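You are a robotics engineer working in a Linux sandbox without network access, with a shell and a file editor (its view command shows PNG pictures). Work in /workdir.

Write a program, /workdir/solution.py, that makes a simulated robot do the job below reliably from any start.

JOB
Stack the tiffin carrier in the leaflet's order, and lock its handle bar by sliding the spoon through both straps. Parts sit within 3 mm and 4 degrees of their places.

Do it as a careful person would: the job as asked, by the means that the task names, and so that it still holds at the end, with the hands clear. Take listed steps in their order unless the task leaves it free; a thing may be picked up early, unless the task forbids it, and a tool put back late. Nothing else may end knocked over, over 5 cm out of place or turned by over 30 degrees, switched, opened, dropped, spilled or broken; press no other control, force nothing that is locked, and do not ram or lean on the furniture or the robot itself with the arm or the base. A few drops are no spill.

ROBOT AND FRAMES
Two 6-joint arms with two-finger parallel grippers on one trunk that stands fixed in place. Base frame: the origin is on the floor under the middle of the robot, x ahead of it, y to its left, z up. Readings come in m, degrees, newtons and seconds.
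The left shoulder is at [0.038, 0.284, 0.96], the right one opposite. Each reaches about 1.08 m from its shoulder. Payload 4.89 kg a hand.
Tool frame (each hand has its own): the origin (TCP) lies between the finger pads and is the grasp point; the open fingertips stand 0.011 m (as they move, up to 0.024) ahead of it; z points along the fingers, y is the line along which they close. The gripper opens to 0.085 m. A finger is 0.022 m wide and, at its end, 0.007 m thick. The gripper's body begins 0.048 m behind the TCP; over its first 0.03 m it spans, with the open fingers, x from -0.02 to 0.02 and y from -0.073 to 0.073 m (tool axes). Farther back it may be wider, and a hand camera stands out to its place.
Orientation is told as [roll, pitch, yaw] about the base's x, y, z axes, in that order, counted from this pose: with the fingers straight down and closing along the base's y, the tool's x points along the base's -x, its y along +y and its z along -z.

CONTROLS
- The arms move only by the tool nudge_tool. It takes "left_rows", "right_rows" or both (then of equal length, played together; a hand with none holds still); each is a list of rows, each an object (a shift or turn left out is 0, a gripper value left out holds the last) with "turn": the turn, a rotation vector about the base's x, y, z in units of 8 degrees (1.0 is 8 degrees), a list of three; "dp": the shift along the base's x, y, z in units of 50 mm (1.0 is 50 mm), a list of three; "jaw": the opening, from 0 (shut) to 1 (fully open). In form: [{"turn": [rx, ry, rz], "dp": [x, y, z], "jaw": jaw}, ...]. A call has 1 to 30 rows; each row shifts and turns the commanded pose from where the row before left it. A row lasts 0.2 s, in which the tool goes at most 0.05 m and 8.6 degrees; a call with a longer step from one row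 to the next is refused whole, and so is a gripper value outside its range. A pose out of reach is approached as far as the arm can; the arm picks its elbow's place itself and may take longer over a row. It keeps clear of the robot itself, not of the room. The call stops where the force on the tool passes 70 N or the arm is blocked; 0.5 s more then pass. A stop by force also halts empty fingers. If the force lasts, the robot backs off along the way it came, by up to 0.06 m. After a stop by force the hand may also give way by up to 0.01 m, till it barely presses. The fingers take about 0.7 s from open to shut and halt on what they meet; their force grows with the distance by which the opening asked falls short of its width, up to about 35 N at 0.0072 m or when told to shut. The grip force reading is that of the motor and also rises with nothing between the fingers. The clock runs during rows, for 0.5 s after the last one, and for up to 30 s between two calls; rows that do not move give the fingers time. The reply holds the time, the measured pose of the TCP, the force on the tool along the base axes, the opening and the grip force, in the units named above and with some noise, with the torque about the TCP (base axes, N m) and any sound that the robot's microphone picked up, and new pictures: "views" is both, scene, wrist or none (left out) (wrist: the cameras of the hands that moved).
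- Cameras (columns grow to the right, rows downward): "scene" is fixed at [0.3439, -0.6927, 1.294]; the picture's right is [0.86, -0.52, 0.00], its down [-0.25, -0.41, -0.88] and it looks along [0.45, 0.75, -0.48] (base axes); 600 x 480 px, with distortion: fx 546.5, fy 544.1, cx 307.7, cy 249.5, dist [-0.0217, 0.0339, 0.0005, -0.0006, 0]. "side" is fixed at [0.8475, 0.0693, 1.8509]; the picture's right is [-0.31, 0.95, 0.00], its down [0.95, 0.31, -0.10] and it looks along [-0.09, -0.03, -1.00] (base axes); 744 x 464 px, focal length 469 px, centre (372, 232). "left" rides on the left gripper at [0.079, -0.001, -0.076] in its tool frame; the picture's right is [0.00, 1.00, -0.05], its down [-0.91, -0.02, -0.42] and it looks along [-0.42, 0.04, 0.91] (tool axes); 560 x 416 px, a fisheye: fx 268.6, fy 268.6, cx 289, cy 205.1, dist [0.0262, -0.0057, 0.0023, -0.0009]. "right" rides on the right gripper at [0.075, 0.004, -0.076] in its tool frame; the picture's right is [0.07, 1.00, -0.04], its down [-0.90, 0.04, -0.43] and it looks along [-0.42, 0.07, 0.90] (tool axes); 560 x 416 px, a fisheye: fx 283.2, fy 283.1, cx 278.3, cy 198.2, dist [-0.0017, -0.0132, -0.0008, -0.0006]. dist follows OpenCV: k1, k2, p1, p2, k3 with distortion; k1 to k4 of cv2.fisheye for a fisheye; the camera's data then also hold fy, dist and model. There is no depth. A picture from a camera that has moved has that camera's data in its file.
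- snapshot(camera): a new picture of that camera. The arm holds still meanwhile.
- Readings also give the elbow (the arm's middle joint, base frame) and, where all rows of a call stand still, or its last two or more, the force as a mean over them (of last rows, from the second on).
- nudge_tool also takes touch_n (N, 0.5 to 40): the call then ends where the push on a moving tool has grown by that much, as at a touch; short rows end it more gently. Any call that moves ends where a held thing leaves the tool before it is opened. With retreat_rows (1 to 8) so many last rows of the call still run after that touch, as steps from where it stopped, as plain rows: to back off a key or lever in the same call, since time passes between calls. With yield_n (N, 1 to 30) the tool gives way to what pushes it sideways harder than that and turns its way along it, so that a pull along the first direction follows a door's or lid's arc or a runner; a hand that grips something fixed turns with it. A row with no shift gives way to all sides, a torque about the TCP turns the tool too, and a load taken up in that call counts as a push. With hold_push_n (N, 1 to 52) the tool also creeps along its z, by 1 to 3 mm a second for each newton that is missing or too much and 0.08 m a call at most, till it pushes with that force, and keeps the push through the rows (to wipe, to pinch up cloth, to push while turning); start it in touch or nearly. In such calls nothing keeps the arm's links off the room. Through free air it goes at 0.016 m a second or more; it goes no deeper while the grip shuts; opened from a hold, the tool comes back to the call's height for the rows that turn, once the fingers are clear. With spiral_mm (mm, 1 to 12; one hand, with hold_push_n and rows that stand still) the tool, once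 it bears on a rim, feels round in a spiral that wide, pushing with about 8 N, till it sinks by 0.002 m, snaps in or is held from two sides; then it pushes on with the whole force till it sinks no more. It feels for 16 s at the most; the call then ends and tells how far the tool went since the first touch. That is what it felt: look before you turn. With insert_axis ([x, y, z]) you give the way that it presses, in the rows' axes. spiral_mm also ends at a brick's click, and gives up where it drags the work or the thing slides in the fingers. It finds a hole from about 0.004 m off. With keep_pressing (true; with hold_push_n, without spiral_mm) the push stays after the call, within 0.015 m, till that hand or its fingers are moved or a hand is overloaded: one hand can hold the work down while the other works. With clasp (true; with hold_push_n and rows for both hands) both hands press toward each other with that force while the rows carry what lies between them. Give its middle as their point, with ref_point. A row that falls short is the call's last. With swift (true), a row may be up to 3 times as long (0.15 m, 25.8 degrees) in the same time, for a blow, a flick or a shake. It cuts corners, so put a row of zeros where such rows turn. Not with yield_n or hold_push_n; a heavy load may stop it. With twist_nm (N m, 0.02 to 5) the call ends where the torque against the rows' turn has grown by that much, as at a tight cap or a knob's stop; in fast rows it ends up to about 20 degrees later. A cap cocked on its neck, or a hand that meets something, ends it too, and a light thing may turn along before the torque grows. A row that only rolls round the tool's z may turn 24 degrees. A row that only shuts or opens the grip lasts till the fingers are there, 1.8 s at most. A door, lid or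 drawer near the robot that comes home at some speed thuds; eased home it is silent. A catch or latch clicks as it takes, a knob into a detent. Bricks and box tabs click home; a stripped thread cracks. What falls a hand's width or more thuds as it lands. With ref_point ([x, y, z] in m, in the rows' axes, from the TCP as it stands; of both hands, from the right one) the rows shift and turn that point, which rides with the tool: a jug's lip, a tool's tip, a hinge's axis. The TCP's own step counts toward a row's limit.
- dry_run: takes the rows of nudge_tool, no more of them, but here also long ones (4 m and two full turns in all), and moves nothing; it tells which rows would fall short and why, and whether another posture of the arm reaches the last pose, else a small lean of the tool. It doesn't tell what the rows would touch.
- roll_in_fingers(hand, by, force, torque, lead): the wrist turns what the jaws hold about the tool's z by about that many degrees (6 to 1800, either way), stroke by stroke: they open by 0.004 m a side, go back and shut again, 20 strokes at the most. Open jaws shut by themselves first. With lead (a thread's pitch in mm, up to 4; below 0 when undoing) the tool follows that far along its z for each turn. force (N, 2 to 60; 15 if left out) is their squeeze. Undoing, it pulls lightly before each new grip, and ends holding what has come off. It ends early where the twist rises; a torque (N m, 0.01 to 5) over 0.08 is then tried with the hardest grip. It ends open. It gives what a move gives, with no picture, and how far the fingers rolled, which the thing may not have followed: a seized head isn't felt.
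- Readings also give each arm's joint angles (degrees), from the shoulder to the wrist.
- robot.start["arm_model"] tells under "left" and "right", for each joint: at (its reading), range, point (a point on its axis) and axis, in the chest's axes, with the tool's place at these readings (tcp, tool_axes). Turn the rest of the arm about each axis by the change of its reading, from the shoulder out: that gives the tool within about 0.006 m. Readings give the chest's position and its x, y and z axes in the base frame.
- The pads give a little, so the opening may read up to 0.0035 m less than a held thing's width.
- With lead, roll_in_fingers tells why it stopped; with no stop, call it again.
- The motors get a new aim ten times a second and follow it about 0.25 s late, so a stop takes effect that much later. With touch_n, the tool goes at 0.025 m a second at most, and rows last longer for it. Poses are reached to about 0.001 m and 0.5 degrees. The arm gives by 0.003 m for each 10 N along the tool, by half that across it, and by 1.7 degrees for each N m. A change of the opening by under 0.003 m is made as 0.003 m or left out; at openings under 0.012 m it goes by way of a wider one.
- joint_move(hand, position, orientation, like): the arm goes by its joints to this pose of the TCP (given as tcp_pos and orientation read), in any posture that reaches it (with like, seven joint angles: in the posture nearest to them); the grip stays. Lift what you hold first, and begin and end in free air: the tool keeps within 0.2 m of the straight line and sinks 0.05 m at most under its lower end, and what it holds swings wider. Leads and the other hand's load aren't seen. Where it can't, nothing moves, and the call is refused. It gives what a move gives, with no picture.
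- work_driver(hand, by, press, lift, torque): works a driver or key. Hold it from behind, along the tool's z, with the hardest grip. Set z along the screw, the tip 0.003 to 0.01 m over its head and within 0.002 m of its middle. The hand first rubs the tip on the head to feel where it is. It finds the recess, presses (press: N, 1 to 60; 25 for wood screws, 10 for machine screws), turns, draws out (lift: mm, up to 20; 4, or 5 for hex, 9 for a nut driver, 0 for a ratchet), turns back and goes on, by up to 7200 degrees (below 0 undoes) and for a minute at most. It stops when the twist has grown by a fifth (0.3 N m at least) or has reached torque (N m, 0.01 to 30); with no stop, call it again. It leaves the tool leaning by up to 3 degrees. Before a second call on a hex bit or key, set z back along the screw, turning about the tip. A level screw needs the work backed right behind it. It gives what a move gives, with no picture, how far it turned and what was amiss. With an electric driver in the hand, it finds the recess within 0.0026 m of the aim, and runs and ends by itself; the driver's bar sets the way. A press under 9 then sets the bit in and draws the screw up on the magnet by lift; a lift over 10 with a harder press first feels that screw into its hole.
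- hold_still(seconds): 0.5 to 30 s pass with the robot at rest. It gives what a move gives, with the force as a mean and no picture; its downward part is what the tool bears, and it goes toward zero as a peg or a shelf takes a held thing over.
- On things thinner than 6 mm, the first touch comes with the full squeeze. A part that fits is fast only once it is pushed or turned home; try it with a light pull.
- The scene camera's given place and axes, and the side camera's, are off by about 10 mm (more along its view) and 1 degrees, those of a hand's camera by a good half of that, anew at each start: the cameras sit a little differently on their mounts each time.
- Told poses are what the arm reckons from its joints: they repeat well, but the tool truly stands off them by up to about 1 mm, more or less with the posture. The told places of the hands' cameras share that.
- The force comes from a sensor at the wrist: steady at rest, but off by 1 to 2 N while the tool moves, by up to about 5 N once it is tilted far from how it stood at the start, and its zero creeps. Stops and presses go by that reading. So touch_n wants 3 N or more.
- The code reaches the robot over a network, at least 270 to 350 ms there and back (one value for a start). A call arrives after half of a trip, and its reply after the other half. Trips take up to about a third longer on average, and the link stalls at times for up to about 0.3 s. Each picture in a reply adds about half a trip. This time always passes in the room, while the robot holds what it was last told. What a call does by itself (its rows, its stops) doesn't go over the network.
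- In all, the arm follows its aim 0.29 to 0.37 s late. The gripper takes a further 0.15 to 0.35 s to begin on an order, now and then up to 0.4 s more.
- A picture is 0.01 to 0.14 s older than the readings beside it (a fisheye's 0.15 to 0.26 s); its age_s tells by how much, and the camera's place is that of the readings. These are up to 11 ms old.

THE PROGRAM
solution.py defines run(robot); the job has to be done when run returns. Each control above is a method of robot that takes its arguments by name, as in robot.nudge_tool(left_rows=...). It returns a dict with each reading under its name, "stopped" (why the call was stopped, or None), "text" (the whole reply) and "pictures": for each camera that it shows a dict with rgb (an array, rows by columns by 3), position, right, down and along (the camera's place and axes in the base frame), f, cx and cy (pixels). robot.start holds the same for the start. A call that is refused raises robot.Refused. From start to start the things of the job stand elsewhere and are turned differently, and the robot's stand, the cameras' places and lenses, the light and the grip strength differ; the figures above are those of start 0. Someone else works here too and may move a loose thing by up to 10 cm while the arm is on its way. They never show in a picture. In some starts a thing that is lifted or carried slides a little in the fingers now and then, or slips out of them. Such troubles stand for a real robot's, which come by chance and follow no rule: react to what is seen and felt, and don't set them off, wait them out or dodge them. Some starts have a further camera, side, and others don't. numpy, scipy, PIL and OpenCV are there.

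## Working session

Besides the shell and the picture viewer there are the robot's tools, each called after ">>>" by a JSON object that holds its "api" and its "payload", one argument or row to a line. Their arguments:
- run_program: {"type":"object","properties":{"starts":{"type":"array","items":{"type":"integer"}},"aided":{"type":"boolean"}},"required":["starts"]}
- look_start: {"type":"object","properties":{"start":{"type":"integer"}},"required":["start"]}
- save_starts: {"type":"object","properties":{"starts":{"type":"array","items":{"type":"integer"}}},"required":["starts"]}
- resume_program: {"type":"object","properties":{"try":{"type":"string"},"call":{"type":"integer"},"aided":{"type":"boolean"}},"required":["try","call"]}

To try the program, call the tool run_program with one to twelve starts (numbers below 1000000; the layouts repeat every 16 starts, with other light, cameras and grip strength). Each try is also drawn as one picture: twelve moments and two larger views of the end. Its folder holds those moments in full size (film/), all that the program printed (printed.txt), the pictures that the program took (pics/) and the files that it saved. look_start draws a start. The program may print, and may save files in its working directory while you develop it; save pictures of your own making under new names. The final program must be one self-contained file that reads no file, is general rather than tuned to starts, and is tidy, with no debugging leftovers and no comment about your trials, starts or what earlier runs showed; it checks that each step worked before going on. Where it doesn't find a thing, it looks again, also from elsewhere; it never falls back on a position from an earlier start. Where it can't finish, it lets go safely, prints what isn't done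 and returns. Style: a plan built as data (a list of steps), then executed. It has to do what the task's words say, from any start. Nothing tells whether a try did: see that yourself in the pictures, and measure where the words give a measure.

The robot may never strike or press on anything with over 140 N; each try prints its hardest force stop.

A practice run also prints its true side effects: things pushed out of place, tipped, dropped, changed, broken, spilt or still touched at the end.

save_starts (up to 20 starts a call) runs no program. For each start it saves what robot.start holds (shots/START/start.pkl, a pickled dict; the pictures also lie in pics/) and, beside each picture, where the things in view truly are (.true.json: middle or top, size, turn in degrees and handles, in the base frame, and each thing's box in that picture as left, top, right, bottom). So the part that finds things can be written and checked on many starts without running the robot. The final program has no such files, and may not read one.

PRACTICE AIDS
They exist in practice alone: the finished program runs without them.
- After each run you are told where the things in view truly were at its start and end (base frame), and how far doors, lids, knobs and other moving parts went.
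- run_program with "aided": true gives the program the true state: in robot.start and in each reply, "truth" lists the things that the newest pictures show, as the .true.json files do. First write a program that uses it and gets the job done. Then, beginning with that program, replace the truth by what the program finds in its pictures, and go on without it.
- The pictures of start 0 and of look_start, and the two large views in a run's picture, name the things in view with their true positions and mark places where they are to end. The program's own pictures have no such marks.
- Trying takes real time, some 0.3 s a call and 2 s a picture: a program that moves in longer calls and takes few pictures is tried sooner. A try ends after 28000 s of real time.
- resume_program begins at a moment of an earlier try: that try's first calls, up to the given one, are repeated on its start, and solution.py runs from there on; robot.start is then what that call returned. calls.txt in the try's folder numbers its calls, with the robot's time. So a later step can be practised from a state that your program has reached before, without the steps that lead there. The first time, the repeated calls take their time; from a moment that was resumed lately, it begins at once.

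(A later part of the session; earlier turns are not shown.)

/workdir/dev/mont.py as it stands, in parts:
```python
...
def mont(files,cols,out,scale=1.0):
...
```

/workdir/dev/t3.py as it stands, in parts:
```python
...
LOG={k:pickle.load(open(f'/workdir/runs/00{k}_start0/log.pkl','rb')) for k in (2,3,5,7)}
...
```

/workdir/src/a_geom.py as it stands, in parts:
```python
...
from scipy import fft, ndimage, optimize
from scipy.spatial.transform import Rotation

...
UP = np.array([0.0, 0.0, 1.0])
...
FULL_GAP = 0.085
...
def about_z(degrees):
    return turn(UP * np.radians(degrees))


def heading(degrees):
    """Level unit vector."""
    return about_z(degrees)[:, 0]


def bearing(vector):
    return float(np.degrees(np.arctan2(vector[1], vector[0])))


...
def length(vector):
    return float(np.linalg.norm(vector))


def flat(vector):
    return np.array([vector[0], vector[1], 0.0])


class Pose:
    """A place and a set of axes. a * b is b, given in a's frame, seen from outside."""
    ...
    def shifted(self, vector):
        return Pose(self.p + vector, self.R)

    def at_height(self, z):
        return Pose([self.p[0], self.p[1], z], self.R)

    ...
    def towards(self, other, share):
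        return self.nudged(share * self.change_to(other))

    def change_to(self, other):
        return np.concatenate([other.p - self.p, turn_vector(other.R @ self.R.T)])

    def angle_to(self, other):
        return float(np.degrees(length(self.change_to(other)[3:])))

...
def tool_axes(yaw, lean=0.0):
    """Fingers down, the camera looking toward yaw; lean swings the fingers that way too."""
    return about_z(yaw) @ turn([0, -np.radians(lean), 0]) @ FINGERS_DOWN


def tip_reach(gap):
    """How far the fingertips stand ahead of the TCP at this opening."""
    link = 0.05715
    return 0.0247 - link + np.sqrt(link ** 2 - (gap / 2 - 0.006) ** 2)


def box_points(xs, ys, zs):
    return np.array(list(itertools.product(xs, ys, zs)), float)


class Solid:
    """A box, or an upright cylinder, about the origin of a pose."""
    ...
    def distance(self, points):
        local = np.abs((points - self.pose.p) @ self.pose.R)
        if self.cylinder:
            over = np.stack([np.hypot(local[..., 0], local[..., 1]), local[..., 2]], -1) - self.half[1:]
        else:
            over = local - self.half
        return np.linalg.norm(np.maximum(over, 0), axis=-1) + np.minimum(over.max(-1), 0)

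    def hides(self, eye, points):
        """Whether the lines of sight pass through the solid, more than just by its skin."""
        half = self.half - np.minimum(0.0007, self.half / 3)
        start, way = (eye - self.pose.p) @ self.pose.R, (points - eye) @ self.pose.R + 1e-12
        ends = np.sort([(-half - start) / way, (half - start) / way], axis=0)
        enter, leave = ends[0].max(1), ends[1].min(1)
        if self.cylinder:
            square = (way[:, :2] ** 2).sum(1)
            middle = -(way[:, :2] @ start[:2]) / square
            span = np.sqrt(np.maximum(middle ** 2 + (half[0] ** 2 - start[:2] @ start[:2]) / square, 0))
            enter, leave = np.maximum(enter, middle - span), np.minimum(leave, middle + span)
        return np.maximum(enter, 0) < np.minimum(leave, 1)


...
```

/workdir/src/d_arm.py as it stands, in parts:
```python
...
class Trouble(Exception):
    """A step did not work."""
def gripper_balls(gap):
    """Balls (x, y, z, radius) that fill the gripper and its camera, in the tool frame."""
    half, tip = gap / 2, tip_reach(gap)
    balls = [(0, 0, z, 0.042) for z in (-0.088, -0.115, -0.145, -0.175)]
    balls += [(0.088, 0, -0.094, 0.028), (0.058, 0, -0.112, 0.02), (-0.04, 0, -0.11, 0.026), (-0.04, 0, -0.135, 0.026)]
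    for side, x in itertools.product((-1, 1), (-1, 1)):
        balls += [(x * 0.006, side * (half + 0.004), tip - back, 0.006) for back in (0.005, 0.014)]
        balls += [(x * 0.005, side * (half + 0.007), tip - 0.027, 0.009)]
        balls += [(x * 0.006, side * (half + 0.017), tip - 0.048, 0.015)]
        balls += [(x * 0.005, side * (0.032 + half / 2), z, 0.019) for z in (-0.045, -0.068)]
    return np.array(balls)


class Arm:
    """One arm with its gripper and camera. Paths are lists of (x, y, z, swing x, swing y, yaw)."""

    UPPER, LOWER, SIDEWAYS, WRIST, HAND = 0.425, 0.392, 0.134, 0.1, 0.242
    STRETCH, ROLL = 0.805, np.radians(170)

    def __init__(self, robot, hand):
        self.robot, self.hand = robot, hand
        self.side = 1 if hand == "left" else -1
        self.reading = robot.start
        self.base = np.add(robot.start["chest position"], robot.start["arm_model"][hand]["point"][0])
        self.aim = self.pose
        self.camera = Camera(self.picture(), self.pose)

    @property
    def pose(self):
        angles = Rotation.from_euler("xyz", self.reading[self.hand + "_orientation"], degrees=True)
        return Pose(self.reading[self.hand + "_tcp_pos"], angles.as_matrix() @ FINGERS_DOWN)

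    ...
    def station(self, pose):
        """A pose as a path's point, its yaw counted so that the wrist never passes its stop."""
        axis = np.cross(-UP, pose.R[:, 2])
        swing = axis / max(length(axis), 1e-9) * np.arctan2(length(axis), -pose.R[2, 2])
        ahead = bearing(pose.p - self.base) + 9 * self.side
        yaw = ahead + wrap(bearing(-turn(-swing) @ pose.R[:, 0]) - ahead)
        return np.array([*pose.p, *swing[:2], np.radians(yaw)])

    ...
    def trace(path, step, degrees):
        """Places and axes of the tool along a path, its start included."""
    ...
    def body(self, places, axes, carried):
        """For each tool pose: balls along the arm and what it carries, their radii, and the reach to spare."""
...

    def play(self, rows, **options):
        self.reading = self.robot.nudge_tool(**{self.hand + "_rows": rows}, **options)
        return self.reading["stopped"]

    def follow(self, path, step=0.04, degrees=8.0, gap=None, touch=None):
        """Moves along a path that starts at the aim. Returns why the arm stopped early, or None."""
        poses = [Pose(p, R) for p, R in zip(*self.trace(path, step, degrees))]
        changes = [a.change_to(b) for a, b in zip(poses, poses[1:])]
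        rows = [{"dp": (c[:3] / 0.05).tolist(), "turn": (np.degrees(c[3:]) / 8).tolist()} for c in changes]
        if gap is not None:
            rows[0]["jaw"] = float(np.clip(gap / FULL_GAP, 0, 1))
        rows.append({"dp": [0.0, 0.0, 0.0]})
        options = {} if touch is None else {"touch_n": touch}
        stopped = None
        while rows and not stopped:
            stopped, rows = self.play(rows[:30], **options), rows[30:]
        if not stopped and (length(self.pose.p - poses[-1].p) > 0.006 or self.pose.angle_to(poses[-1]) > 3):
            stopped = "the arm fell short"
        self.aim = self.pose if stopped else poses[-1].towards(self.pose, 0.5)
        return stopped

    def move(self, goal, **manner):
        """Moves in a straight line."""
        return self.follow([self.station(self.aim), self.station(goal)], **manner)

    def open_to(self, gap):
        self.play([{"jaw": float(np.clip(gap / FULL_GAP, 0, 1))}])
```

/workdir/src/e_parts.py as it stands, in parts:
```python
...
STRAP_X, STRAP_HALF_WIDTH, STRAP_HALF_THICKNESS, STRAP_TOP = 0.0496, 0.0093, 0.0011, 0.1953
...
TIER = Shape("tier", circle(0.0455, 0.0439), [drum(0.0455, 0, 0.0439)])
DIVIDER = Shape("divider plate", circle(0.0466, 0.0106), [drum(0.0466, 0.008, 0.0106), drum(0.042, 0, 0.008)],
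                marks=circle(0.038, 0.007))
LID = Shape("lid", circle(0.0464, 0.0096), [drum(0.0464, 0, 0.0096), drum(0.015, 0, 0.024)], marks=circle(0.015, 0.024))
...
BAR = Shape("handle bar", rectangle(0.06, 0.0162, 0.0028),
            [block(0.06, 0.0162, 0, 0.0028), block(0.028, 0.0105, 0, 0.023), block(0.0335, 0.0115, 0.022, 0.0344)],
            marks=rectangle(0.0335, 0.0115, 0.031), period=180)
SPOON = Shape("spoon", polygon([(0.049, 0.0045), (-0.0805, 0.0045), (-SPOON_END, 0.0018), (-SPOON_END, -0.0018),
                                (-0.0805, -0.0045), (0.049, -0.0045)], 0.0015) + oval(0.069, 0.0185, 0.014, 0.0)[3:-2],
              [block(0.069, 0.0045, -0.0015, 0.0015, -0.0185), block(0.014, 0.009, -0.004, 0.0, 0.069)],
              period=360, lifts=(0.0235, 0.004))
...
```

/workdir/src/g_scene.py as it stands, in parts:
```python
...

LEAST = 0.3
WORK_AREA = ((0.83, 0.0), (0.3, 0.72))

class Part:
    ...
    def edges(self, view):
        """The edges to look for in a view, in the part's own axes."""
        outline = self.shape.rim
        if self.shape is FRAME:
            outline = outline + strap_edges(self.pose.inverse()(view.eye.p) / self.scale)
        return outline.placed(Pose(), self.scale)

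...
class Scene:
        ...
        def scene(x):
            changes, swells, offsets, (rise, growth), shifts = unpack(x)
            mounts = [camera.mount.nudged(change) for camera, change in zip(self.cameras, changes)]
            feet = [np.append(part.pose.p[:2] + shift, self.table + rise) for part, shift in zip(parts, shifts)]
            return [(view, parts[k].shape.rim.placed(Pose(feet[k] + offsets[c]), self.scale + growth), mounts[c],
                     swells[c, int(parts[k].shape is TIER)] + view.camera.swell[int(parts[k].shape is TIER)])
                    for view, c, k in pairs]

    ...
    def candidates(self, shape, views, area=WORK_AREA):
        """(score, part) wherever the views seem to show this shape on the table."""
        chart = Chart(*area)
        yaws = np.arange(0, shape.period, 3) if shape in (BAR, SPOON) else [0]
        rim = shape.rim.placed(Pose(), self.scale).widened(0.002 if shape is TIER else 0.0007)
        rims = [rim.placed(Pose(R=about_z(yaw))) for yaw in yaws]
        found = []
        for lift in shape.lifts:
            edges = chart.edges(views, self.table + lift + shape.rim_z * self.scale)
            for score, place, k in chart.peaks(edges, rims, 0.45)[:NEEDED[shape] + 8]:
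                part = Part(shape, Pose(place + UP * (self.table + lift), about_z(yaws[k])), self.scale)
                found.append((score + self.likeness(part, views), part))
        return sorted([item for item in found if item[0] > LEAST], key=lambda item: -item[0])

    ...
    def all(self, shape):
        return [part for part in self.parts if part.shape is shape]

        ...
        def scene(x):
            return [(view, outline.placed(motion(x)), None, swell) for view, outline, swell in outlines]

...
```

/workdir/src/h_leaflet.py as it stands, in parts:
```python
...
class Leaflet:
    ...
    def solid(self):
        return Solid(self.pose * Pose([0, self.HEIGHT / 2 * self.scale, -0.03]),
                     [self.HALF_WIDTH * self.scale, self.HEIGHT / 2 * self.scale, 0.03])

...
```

View /workdir/dev/lay.png

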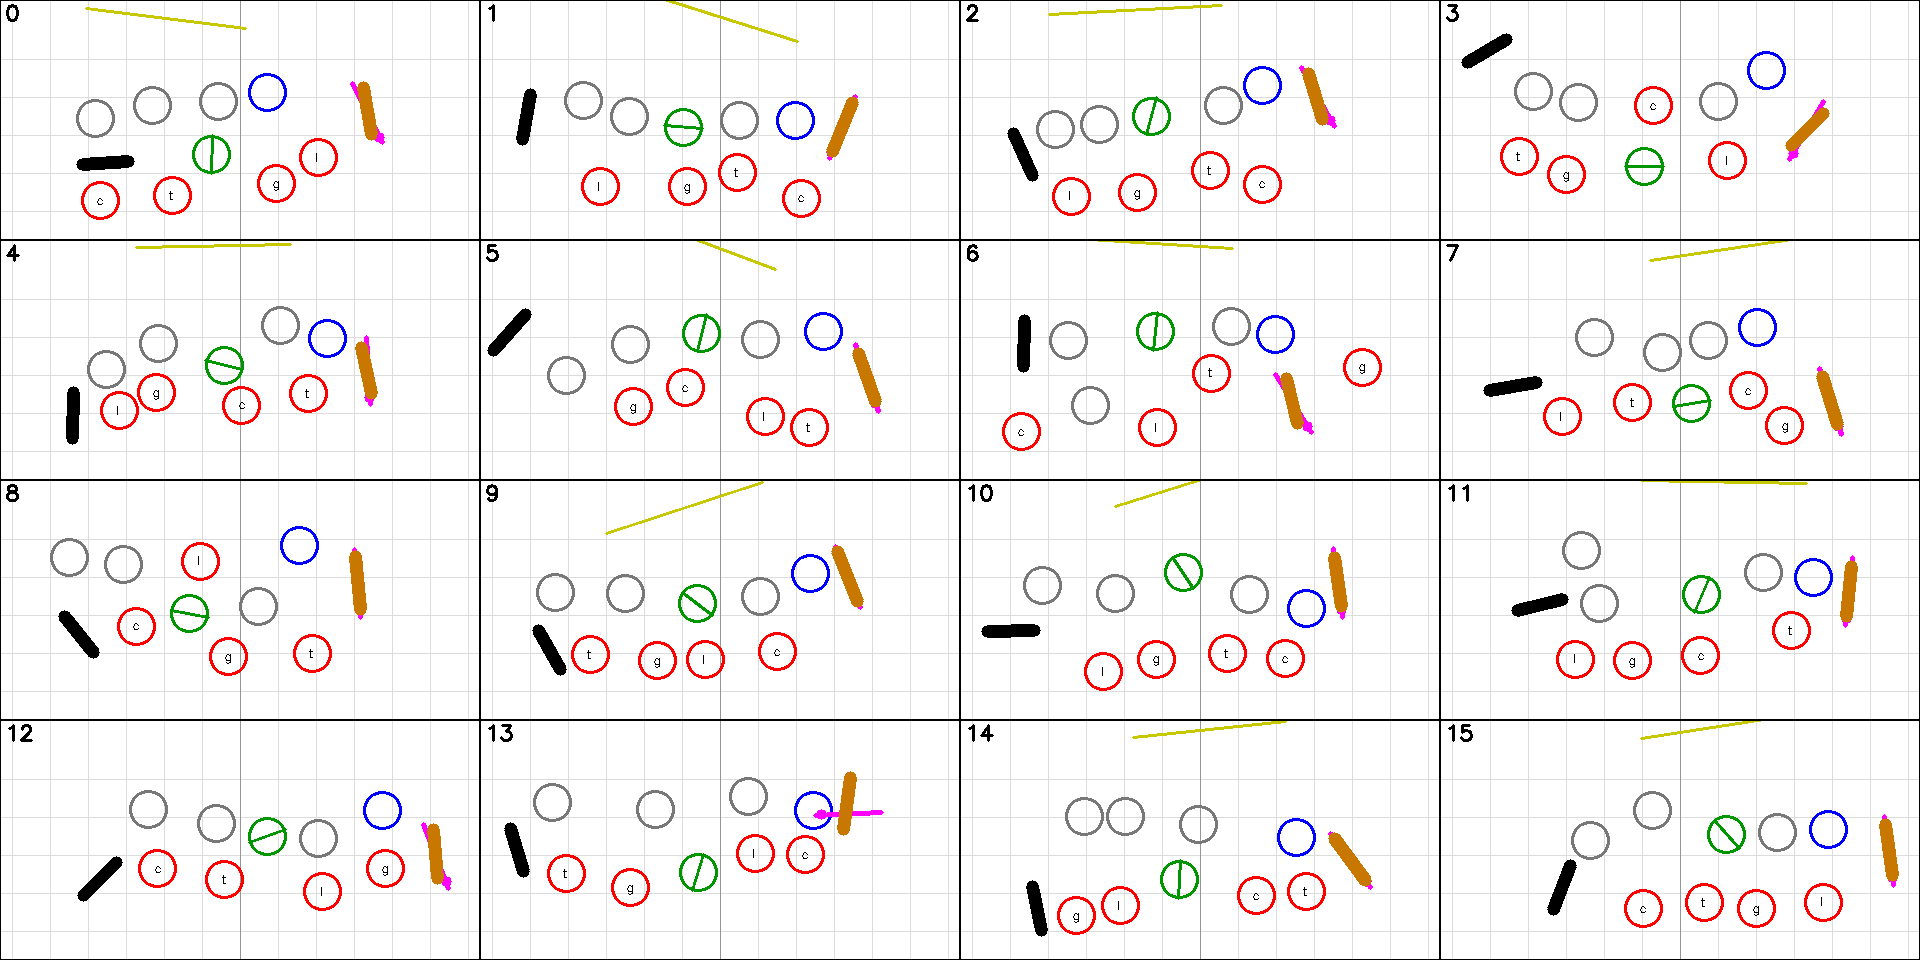

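```bash
cd /workdir/dev && cat > t15.py <<'EOF'
from t3 import *
print([(i,l[0],l[1][0]) for i,l in enumerate(LOG[7])])
ids=[5,9,12,17,42,56]
mont([np.ascontiguousarray(LOG[7][i][2]['pictures'][LOG[7][i][1]]['rgb'][::-1,::-1,::-1]) for i in ids],3,'/workdir/dev/m1.png',1.0)
L=pickle.load(open('/workdir/runs/008_start0/log.pkl','rb'))
print([(i,l[0],l[1][0]) for i,l in enumerate(L)])
g=lambda l:np.ascontiguousarray(l[2]['pictures'][l[1]]['rgb'][::-1,::-1,::-1])
mont([g(LOG[7][61]),g(LOG[7][63]),g(L[6]),g(L[7]),g(L[15]),g(L[-1])],3,'/workdir/dev/m2.png',1.0)
EOF
python t15.py
```

```text
[(0, 'frame', 'l'), (1, 'base', 'l'), (2, 'strap', 'l'), (3, 'pre', 'l'), (4, 'lookpose', 'l'), (5, 'preins', 'l'), (6, 'over', 'l'), (7, 'down', 'l'), (8, 'placed', 'l'), (9, 'frame', 'l'), (10, 'pre', 'l'), (11, 'grip', 'l'), (12, 'over', 'l'), (13, 'in', 'l'), (14, 'low', 'l'), (15, 'down', 'l'), (16, 'placed', 'l'), (17, 'frame', 'l'), (18, 'pre', 'r'), (19, 'lookpose', 'r'), (20, 'preins', 'r'), (21, 'over', 'r'), (22, 'down', 'r'), (23, 'placed', 'r'), (24, 'frame', 'r'), (25, 'pre', 'l'), (26, 'grip', 'l'), (27, 'over', 'l'), (28, 'in', 'l'), (29, 'low', 'l'), (30, 'down', 'l'), (31, 'placed', 'l'), (32, 'frame', 'l'), (33, 'pre', 'r'), (34, 'lookpose', 'r'), (35, 'preins', 'r'), (36, 'over', 'r'), (37, 'down', 'r'), (38, 'placed', 'r'), (39, 'frame', 'r'), (40, 'pre', 'l'), (41, 'grip', 'l'), (42, 'over', 'l'), (43, 'in', 'l'), (44, 'low', 'l'), (45, 'down', 'l'), (46, 'placed', 'l'), (47, 'frame', 'l'), (48, 'pre', 'l'), (49, 'lookpose', 'l'), (50, 'preins', 'l'), (51, 'over', 'l'), (52, 'down', 'l'), (53, 'placed', 'l'), (54, 'frame', 'l'), (55, 'pre', 'r'), (56, 'over', 'r'), (57, 'down', 'r'), (58, 'placed', 'r'), (59, 'pre', 'l'), (60, 'over', 'l'), (61, 'barover', 'l'), (62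, 'down', 'l'), (63, 'placed', 'l'), (64, 'strap', 'l'), (65, 'side', 'l'), (66, '', 's')]
[(0, 'side', 'l'), (1, 'pre', 'r'), (2, 'low', 'r'), (3, 'grip', 'r'), (4, 'near', 'r'), (5, 'near', 'l'), (6, 'in0.153', 'r'), (7, 'in0.153', 'l'), (8, 'in0.128', 'r'), (9, 'in0.128', 'l'), (10, 'in0.090', 'r'), (11, 'in0.090', 'l'), (12, 'in0.045', 'r'), (13, 'in0.045', 'l'), (14, 'in0.027', 'r'), (15, 'in0.027', 'l'), (16, 'rel', 'l'), (17, 'up', 'r'), (18, 'behind', 'r'), (19, 'pushed', 'r'), (20, 'pushed', 'l'), (21, 'end', 'r')]
```

View /workdir/dev/m1.png

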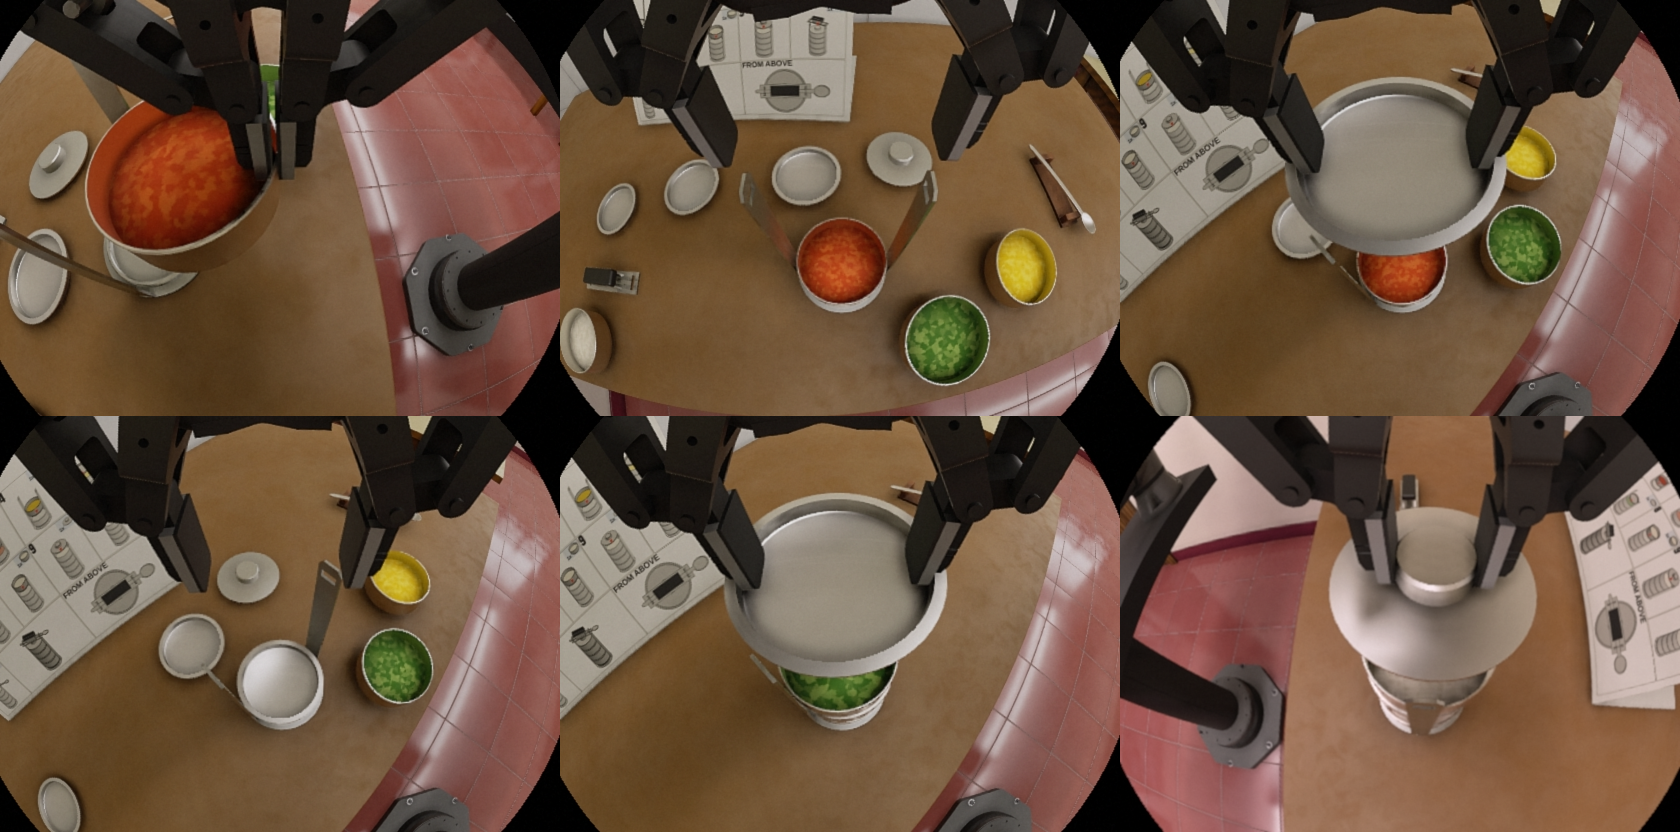

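View /workdir/dev/m2.png

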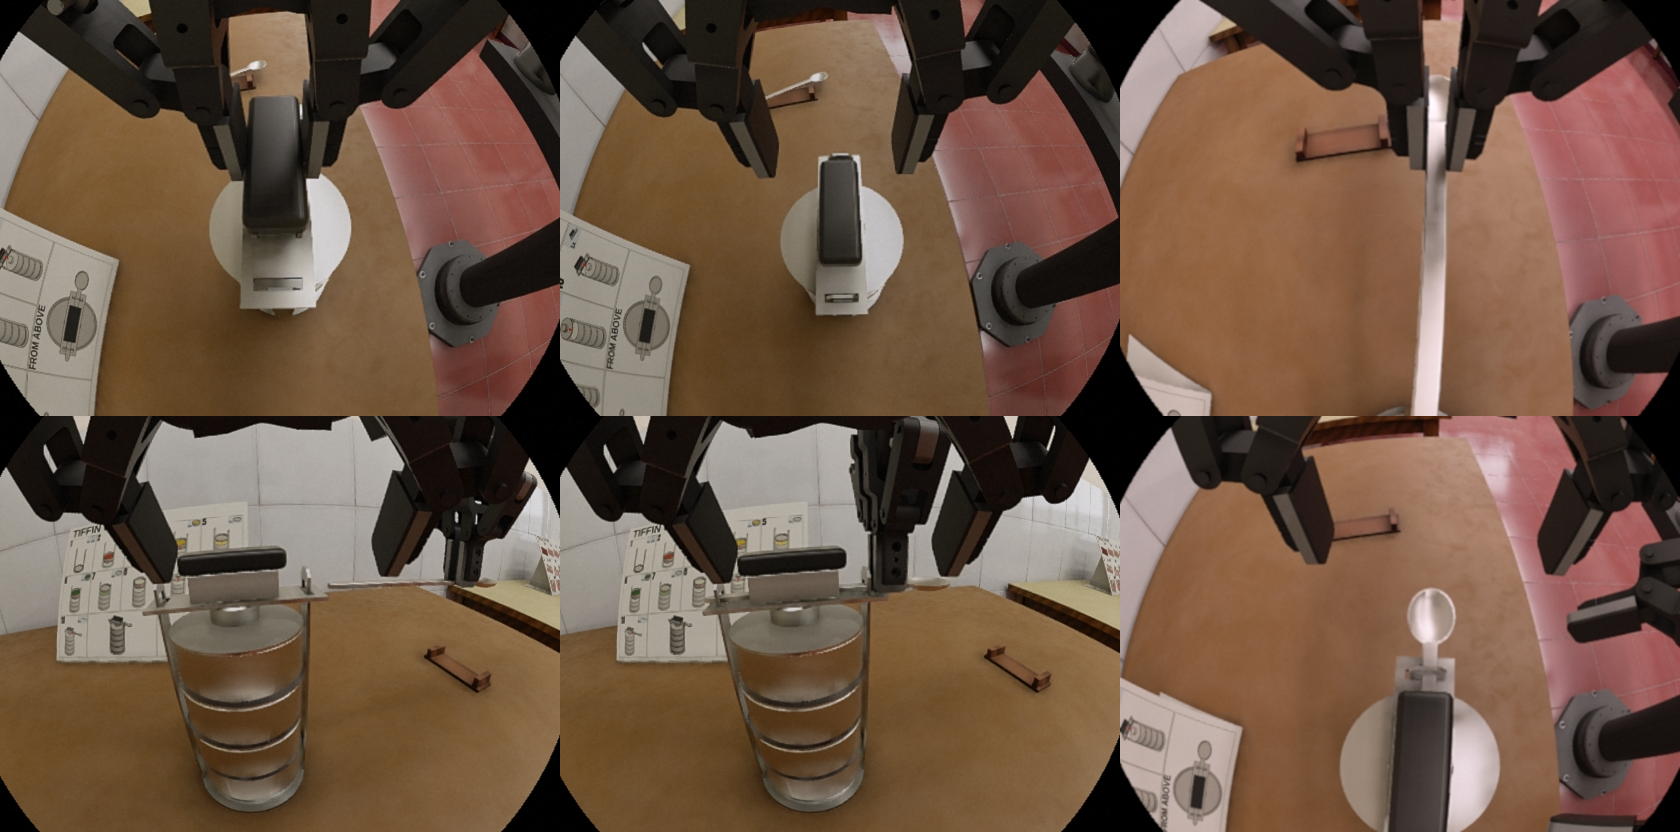

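```bash
cd /workdir && grep -n -E "^jaw|stopped" runs/007_start0/printed.txt | sed -E 's/ T \[[^]]*\]//; s/->t//' | cut -c1-230 | sed -n '1,16p;42,60p'; df -h /workdir | tail -1; du -sh runs; python - <<'EOF'
import pickle
L=pickle.load(open('/workdir/runs/008_start0/log.pkl','rb'))
print({k:(v if k!='rgb' else v.shape) for k,v in L[3][2]['pictures']['right'].items()})
EOF
```

```text
4:jaw 0.00  9.2 [0.699, 0.0749, 0.9346] [0.0, -0.1, -90.9] F [0.5, 0.0, 0.4] gap 0.0026 31.0  []
7:go [ 0.76  -0.038  0.93 ]  16.4 [0.7596, -0.0384, 0.9352] [0.2, 0.0, -1.2] F [-0.2, 0.5, -1.0] gap 0.0026 30.1 stopped in row 8 (left hand): the force on the tool changed by as much as was asked; the c []
8:jaw 0.30  18.0 [0.759, -0.0377, 0.9354] [0.2, 0.0, -1.2] F [-0.1, 0.6, 0.4] gap 0.0261 0.1  []
22:jaw 0.00  48.0 [0.596, 0.1779, 0.7989] [0.1, -0.1, -90.0] F [0.0, 0.4, 0.8] gap 0.0033 30.4  []
32:go [0.7172 0.0105 0.7986]  70.1 [0.7162, 0.0107, 0.8017] [0.1, -0.2, -90.0] F [0.5, 0.9, 1.8] gap 0.0033 30.5 stopped in row 2 (left hand): the force on the tool changed by as much as was asked; the c []
34:jaw 0.25  72.4 [0.7162, 0.0107, 0.8017] [0.1, -0.2, -90.0] F [0.6, 1.2, 0.6] gap 0.0208 0.0  []
47:go [0.877 0.23  0.765]  95.6 [0.8769, 0.2308, 0.7684] [0.2, 0.0, -44.9] F [0.1, 0.1, 1.3] gap 0.0591 0.1 stopped in row 10 (left hand): the force on the tool changed by as much as was asked; the  []
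49:jaw 0.80  98.7 [0.8768, 0.2305, 0.7673] [0.1, 0.0, -44.9] F [0.0, 0.3, 0.6] gap 0.0683 0.0  []
62:go [0.7602 0.0115 0.796 ]  124.7 [0.7594, 0.012, 0.8044] [0.1, 0.0, -45.0] F [0.5, 0.6, 1.3] gap 0.0683 0.1 stopped in row 20 (left hand): the force on the tool changed by as much as was asked; the  []
65:jaw 0.70  128.3 [0.7593, 0.0118, 0.8068] [0.1, 0.0, -44.9] F [0.2, 0.3, 1.4] gap 0.0584 0.3  []
75:jaw 0.00  146.1 [0.6979, -0.2063, 0.7992] [0.0, 0.3, 90.3] F [0.0, -0.1, 1.6] gap 0.0033 30.9  []
85:go [0.7161 0.0129 0.8363]  163.9 [0.7165, 0.0139, 0.8391] [-0.1, 0.1, 90.3] F [0.3, -0.1, 0.9] gap 0.0033 31.2 stopped in row 13 (right hand): the force on the tool changed by as much as was asked; the []
87:jaw 0.25  166.1 [0.7164, 0.0139, 0.8391] [-0.1, 0.2, 90.3] F [0.0, 0.0, 0.6] gap 0.0208 0.1  []
100:go [0.844 0.38  0.765]  190.5 [0.8427, 0.3815, 0.7687] [-0.2, -0.2, -45.1] F [0.2, 0.3, 0.8] gap 0.0591 0.0 stopped in row 11 (left hand): the force on the tool changed by as much as was asked; the  []
102:jaw 0.80  193.6 [0.8427, 0.3813, 0.7678] [-0.3, -0.3, -45.1] F [-0.4, 0.8, 0.3] gap 0.0683 0.1  []
115:go [0.7592 0.0133 0.833 ]  219.6 [0.7578, 0.0145, 0.8416] [-0.1, 0.0, -45.1] F [0.0, 0.2, 1.3] gap 0.0683 0.1 stopped in row 19 (left hand): the force on the tool changed by as much as was asked; the  []
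/dev/vda        252G  2.2G   79G   3% /
728M	runs
{'position': array([ 0.8919, -0.3226,  0.8657]), 'right': array([ 0.514 , -0.857 ,  0.0373]), 'down': array([-0.7843, -0.4519,  0.425 ]), 'along': array([-0.3473, -0.2478, -0.9044]), 'f': 283.2, 'cx': 278.3, 'cy': 198.2, 'fy': 283.1, 'dist': array([-0.0017, -0.0132, -0.0008, -0.0006]), 'model': 'fisheye', 'age_s': 0.187, 'rgb': (416, 560, 3)}
```

```bash
cd /workdir && python - <<'EOF'
import re
def sub(f,a,b):
    s=open(f).read(); assert s.count(a)==1,(f,a,s.count(a)); open(f,'w').write(s.replace(a,b))
sub('src/a_geom.py','''    def hides(self, eye, points):''','''    def skin(self):
        """Points that outline the solid."""
        if self.cylinder:
            return self.pose([heading(a) * self.half + UP * self.half * z for a in range(0, 360, 15) for z in (-1, 1)])
        return self.pose(box_points(*(np.linspace(-half, half, 2 + int(half / 0.01)) for half in self.half)))

    def hides(self, eye, points):''')
sub('src/a_geom.py','''    def at_height(self, z):''','''    def raised(self, by):
        return self.shifted(UP * by)

    def at_height(self, z):''')
sub('src/d_arm.py','(-0.04, 0, -0.11, 0.026), (-0.04, 0, -0.135, 0.026)','(-0.04, 0, -0.11, 0.021), (-0.04, 0, -0.135, 0.021)')
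sub('src/d_arm.py','''        self.aim = self.pose
        self.camera''','''        self.aim = self.pose
        self.load = self.hold = self.grip = None
        self.camera''')
sub('src/d_arm.py','''    """One arm with its gripper and camera. Paths are lists of (x, y, z, swing x, swing y, yaw)."""''','''    """One arm with its gripper and camera. Paths are lists of (x, y, z, swing x, swing y, yaw).

    load is the part in the hand, hold its pose in the tool frame and grip the way it was taken.
    """''')
s=open('src/d_arm.py').read()
s=s[:s.index('    def play(')]+'''    def play(self, rows, **options):
        self.reading = self.robot.nudge_tool(**{self.hand + "_rows": rows}, **options)
        stopped = self.reading["stopped"]
        if self.load:
            self.load.pose = self.pose * self.hold
            if "left the tool" in (stopped or "") or self.gap < self.grip.width / 2:
                part, self.load, self.aim = self.load, None, self.pose
                raise Trouble(f"the {part.label} slipped out of the fingers")
        return stopped

    def follow(self, path, step=0.04, degrees=8.0, gap=None, touch=None):
        """Moves along a path that starts at the aim. Returns whether a touch of that many newtons ended it."""
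        poses = [Pose(p, R) for p, R in zip(*self.trace(path, step, degrees))]
        changes = [a.change_to(b) for a, b in zip(poses, poses[1:])]
        rows = [{"dp": (c[:3] / 0.05).tolist(), "turn": (np.degrees(c[3:]) / 8).tolist()} for c in changes]
        if gap is not None:
            rows[0]["jaw"] = float(np.clip(gap / FULL_GAP, 0, 1))
        rows.append({"dp": [0.0, 0.0, 0.0]})
        options = {} if touch is None else {"touch_n": touch}
        stopped = None
        while rows and not stopped:
            stopped, rows = self.play(rows[:30], **options), rows[30:]
        short = length(self.pose.p - poses[-1].p) > 0.006 or self.pose.angle_to(poses[-1]) > 3
        self.aim = self.pose if stopped or short else poses[-1].towards(self.pose, 0.5)
        if stopped and touch:
            return True
        if short:
            raise Trouble(f"the {self.hand} arm stopped short")
        return False

    def through(self, *poses):
        return [self.station(pose) for pose in poses]

    def move(self, *goals, **manner):
        """Moves in straight lines."""
        return self.follow(self.through(self.aim, *goals), **manner)

    def settle(self, goal):
        """Moves a short way, and on until the readings agree with the goal."""
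        for _ in range(3):
            self.move(goal, step=0.01, degrees=3)
            if length(self.pose.p - goal.p) < 0.0005:
                break

    def lower(self, goal, beyond, force=3.0):
        """Feels its way down, creeping near the goal. Returns the height of the touch above it, or None."""
        creep = [goal.raised(rise) for rise in np.arange(0.004, -beyond, -0.001)] + [goal.raised(-beyond)]
        return self.pose.p[2] - goal.p[2] if self.move(*creep, step=0.005, touch=force) else None

    def open_to(self, gap):
        self.play([{"jaw": float(np.clip(gap / FULL_GAP, 0, 1))}])
'''
open('src/d_arm.py','w').write(s)
s=open('src/e_parts.py').read()
s+='''ABOVE_LAST = {TIER: 0.0024, DIVIDER: 0.035, LID: 0.037, BAR: 0.024}


class Grip:
    """A way to hold a part. tool: the tool's pose in the part's axes, made from the place of the fingertips.

    The openings: ready to come and go, tight as asked for to hold, width as then read.
    feel: how far the fingers go on to find the ground under them.
    """

    def __init__(self, lean, yaw, tips, ready, width, tight=0.0, feel=0.0):
        axes = tool_axes(yaw, lean)
        corner = 0.011 * np.sin(np.radians(lean)) if feel else 0.0
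        self.tool = Pose(tips - axes[:, 2] * tip_reach(width), axes).raised(corner)
        self.lean, self.ready, self.width, self.tight, self.feel = lean, ready, width, tight, feel


def grips(part, lean):
    """Tiers are pinched by the wall, plates held from inside, the frame by a strap's faces or edges."""
    def at(x, z):
        return np.array([x, 0, z]) * part.scale

    if part.shape is TIER:
        return [Grip(lean, yaw, at(0.0438, 0.031), 0.024, 0.0033) for yaw in (90, -90)]
    if part.shape is DIVIDER:
        inside = 0.078 * part.scale - 0.0097
        return [Grip(lean, 0, at(0, 0.0045), inside - 0.009, inside, tight=inside, feel=0.004)]
    if part.shape is LID:
        return [Grip(lean, 0, at(0, 0.014), 0.052, 0.03 * part.scale)]
    if part.shape is BAR:
        return [Grip(lean, 0, at(0, 0.022), 0.047, 0.023 * part.scale)]
    if part.shape is SPOON:
        return [Grip(lean, yaw, at(0.038, -0.0015), 0.021, 0.0085, feel=0.0015) for yaw in (180, 0)]
    return ([Grip(lean, yaw, at(STRAP_X, 0.167), 0.026, 0.0026) for yaw in (90, -90)]
            + [Grip(lean, 180, at(STRAP_X, 0.167), 0.042, 0.018 * part.scale)])
'''
open('src/e_parts.py','w').write(s)
sub('src/g_scene.py','LEAST = 0.3\n','')
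sub('src/g_scene.py','item[0] > LEAST','item[0] > 0.66')
EOF
cat > src/i_planner.py <<'EOF'


# ---------------------------------------------------------------- finding ways

class Planner:
    """Chooses grips, paths and free places so that the arms and their loads touch nothing."""

    MARGIN = 0.015

    def __init__(self, arms, scene, leaflet):
        self.arms, self.scene, self.leaflet = arms, scene, leaflet.solid()
        self.low_things = Solid(Pose([0.95, 0, scene.table]), [0.5, 1.0, TIER.height * scene.scale])
        self.spoon_rest = scene.all(SPOON)[0].pose.p
        self.ground = cv2.convexHull(np.float32([part.pose.p[:2] for part in scene.parts]))
        self.random = np.random.default_rng(0)

    def inland(self, place):
        """How far a place lies inside the area where the parts were found, which is surely table."""
        return cv2.pointPolygonTest(self.ground, (float(place[0]), float(place[1])), True)

    def gauge(self, arm, gap, load=None, hold=None, ignore=(), extra=()):
        """A function that gives, along a path, the distances to all obstacles and last the reach to spare."""
        balls = gripper_balls(gap)
        if load:
            skin = np.vstack([solid.skin() for solid in Part(load.shape, hold, load.scale).solids()])
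            balls = np.vstack([balls, np.column_stack([skin, np.zeros(len(skin))])])
        solids = [solid for part in self.scene.parts if part is not load and part not in ignore for solid in part.solids()]
        solids += [self.leaflet, *extra]
        other = self.arms[self.arms.index(arm) - 1]
        (neighbour,), sizes, _ = other.body(other.aim.p[None], other.aim.R[None], gripper_balls(other.gap))

        def distances(path):
            centres, radii, spare = arm.body(*arm.trace(path, 0.015, 6), balls)
            columns = [(solid.distance(centres) - radii).min(1) for solid in solids]
            apart = (cdist(centres.reshape(-1, 3), neighbour) - sizes).min(1).reshape(len(spare), -1)
            return np.column_stack(columns + [(apart - radii).min(1) - 0.02, spare])

        return distances

    def route(self, arm, goal, gap):
        """A short, low path above the things on the table. Near its ends it may be as tight as they are."""
        distances = self.gauge(arm, gap, arm.load, arm.hold, extra=[self.low_things])
        ends = np.array(arm.through(arm.aim, goal))
        at_ends = np.array([distances([end])[0] for end in ends]) - 0.0015
        wanted = np.append(np.full(at_ends.shape[1] - 1, self.MARGIN), 0.0)

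        def free(*path):
            away = cdist(arm.trace(path, 0.015, 6)[0][:, :2], ends[:, :2])
            return (distances(path) >= np.minimum(wanted, (at_ends + 0.15 * away[..., None]).min(1))).all()

        def over_table(node):
            return not arm.load or self.inland(Pose(*(x[0] for x in arm.trace([node], 1, 1)))(arm.hold.p)) > -0.02

        if free(*ends):
            return list(ends)
        for count in (100, 400):
            share = np.clip(self.random.uniform(-0.5, 1.5, (count, 6)), 0, 1)
            spread = self.random.uniform([-0.15, -0.2, 0, 0, 0, 0], [0.08, 0.2, 0.2, 0, 0, 0], (count, 6))
            spread[::2, 2] = 0
            above = [end + [0, 0, rise, 0, 0, 0] for end in ends for rise in (0.03, 0.06, 0.1, 0.15, 0.2)]
            nodes = above + list(ends[0] + share * (ends[1] - ends[0]) + spread)
            nodes = np.array([*ends, *(node for node in nodes if (count > 100 or over_table(node)) and free(node))])
            scaled = nodes * [1, 1, 1, 0.2, 0.2, 0.1]
            height = np.add.outer(nodes[:, 2], nodes[:, 2]) / 2 - nodes[:, 2].min()
            cost = cdist(scaled, scaled) * (1 + 4 * height * bool(arm.load)) + 0.05
            for _ in range(4 * count):
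                onward = csgraph.dijkstra(cost, indices=1, return_predecessors=True)[1]
                path = [0]
                while path[-1] not in (1, -9999):
                    path.append(onward[path[-1]])
                if path[-1] != 1:
                    break
                blocked = [(a, b) for a, b in zip(path, path[1:]) if not free(nodes[a], nodes[b])]
                if not blocked:
                    return list(nodes[np.repeat(path, 2)[1:-1]])
                for a, b in blocked:
                    cost[a, b] = cost[b, a] = 0
        raise Trouble(f"the {arm.hand} arm has no free way")

    @staticmethod
    def ease(arm, distances, poses):
        """A score for a run of tool poses: room, reach and a relaxed wrist. Below 0 it can't be done."""
        path = arm.through(*poses)
        least = distances(path).min(0)
        if least.min() < 0.0005:
            return -1.0
        twist = abs(np.degrees(path[-1][5]) - bearing(poses[-1].p - arm.base))
        return 1 + 10 * min(least[:-1].min(), 0.03) + 5 * min(least[-1], 0.02) - (twist / 360) ** 2

    def best_spin(self, arm, distances, shape, tool, way):
        """Of the turns that leave a shape unchanged, the one with which a tool follows its way best: (ease, turn)."""
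        spins = [Pose(R=about_z(yaw)) for yaw in range(0, 360, shape.period or 15)]
        return max(((self.ease(arm, distances, [pose * spin * tool for pose in way]), spin) for spin in spins),
                   key=lambda option: option[0])

    def choose(self, part, ways, ignore=()):
        """The arm, the grip and the turns for taking a part and for leading it along ways[arm], or None."""
        options = []
        for lean in (0, 8, 16, 24, 34):
            for arm, grip in itertools.product(ways, grips(part, lean)):
                distances = self.gauge(arm, max(grip.ready, grip.width), ignore=[part, *ignore])
                rise = self.hover(part, grip).p[2] - (part.pose * grip.tool).p[2]
                take, taking = self.best_spin(arm, distances, part.shape, grip.tool, [part.pose.raised(rise), part.pose])
                if take > 0:
                    put, putting = self.best_spin(arm, distances, part.shape, grip.tool, ways[arm])
                    if put > 0:
                        options.append((take + put - 0.015 * lean + 0.3 * arm.side * part.pose.p[1],
                                        (arm, grip, taking, putting)))
        return max(options, key=lambda option: option[0], default=(0, None))[1]

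    def hover(self, part, grip):
        """The tool's pose above a part, clear of it and of its neighbours."""
        tool = part.pose * grip.tool
        clear = max(part.pose.p[2] + part.shape.height * part.scale, self.scene.table + TIER.height * part.scale)
        return tool.at_height(clear + 0.022 + tip_reach(grip.ready))

    def crowding(self, part, pose):
        """The loose parts that would stand too near to this one at that pose."""
        skin = np.vstack([solid.skin() for solid in Part(part.shape, pose, part.scale).solids()])
        return [other for other in self.scene.parts if other is not part and
                any(solid.distance(skin * [1, 1, 0] + solid.pose.p * UP).min() < 0.012 for solid in other.solids())
                or other is not part and length(flat(other.pose.p - pose.p)) < 0.06]

    def places(self):
        """Places on the table, away from the spoon's rest."""
        grid = box_points(np.arange(0.6, 1.0, 0.01), np.arange(-0.6, 0.6, 0.01), [self.scene.table])
        return [place for place in grid if self.inland(place) > 0 and length(flat(place - self.spoon_rest)) > 0.14]
EOF
sed -i 's/^from scipy.spatial.transform import Rotation/from scipy.sparse import csgraph\nfrom scipy.spatial.distance import cdist\nfrom scipy.spatial.transform import Rotation/' src/a_geom.py
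```

```text
(no output)
```

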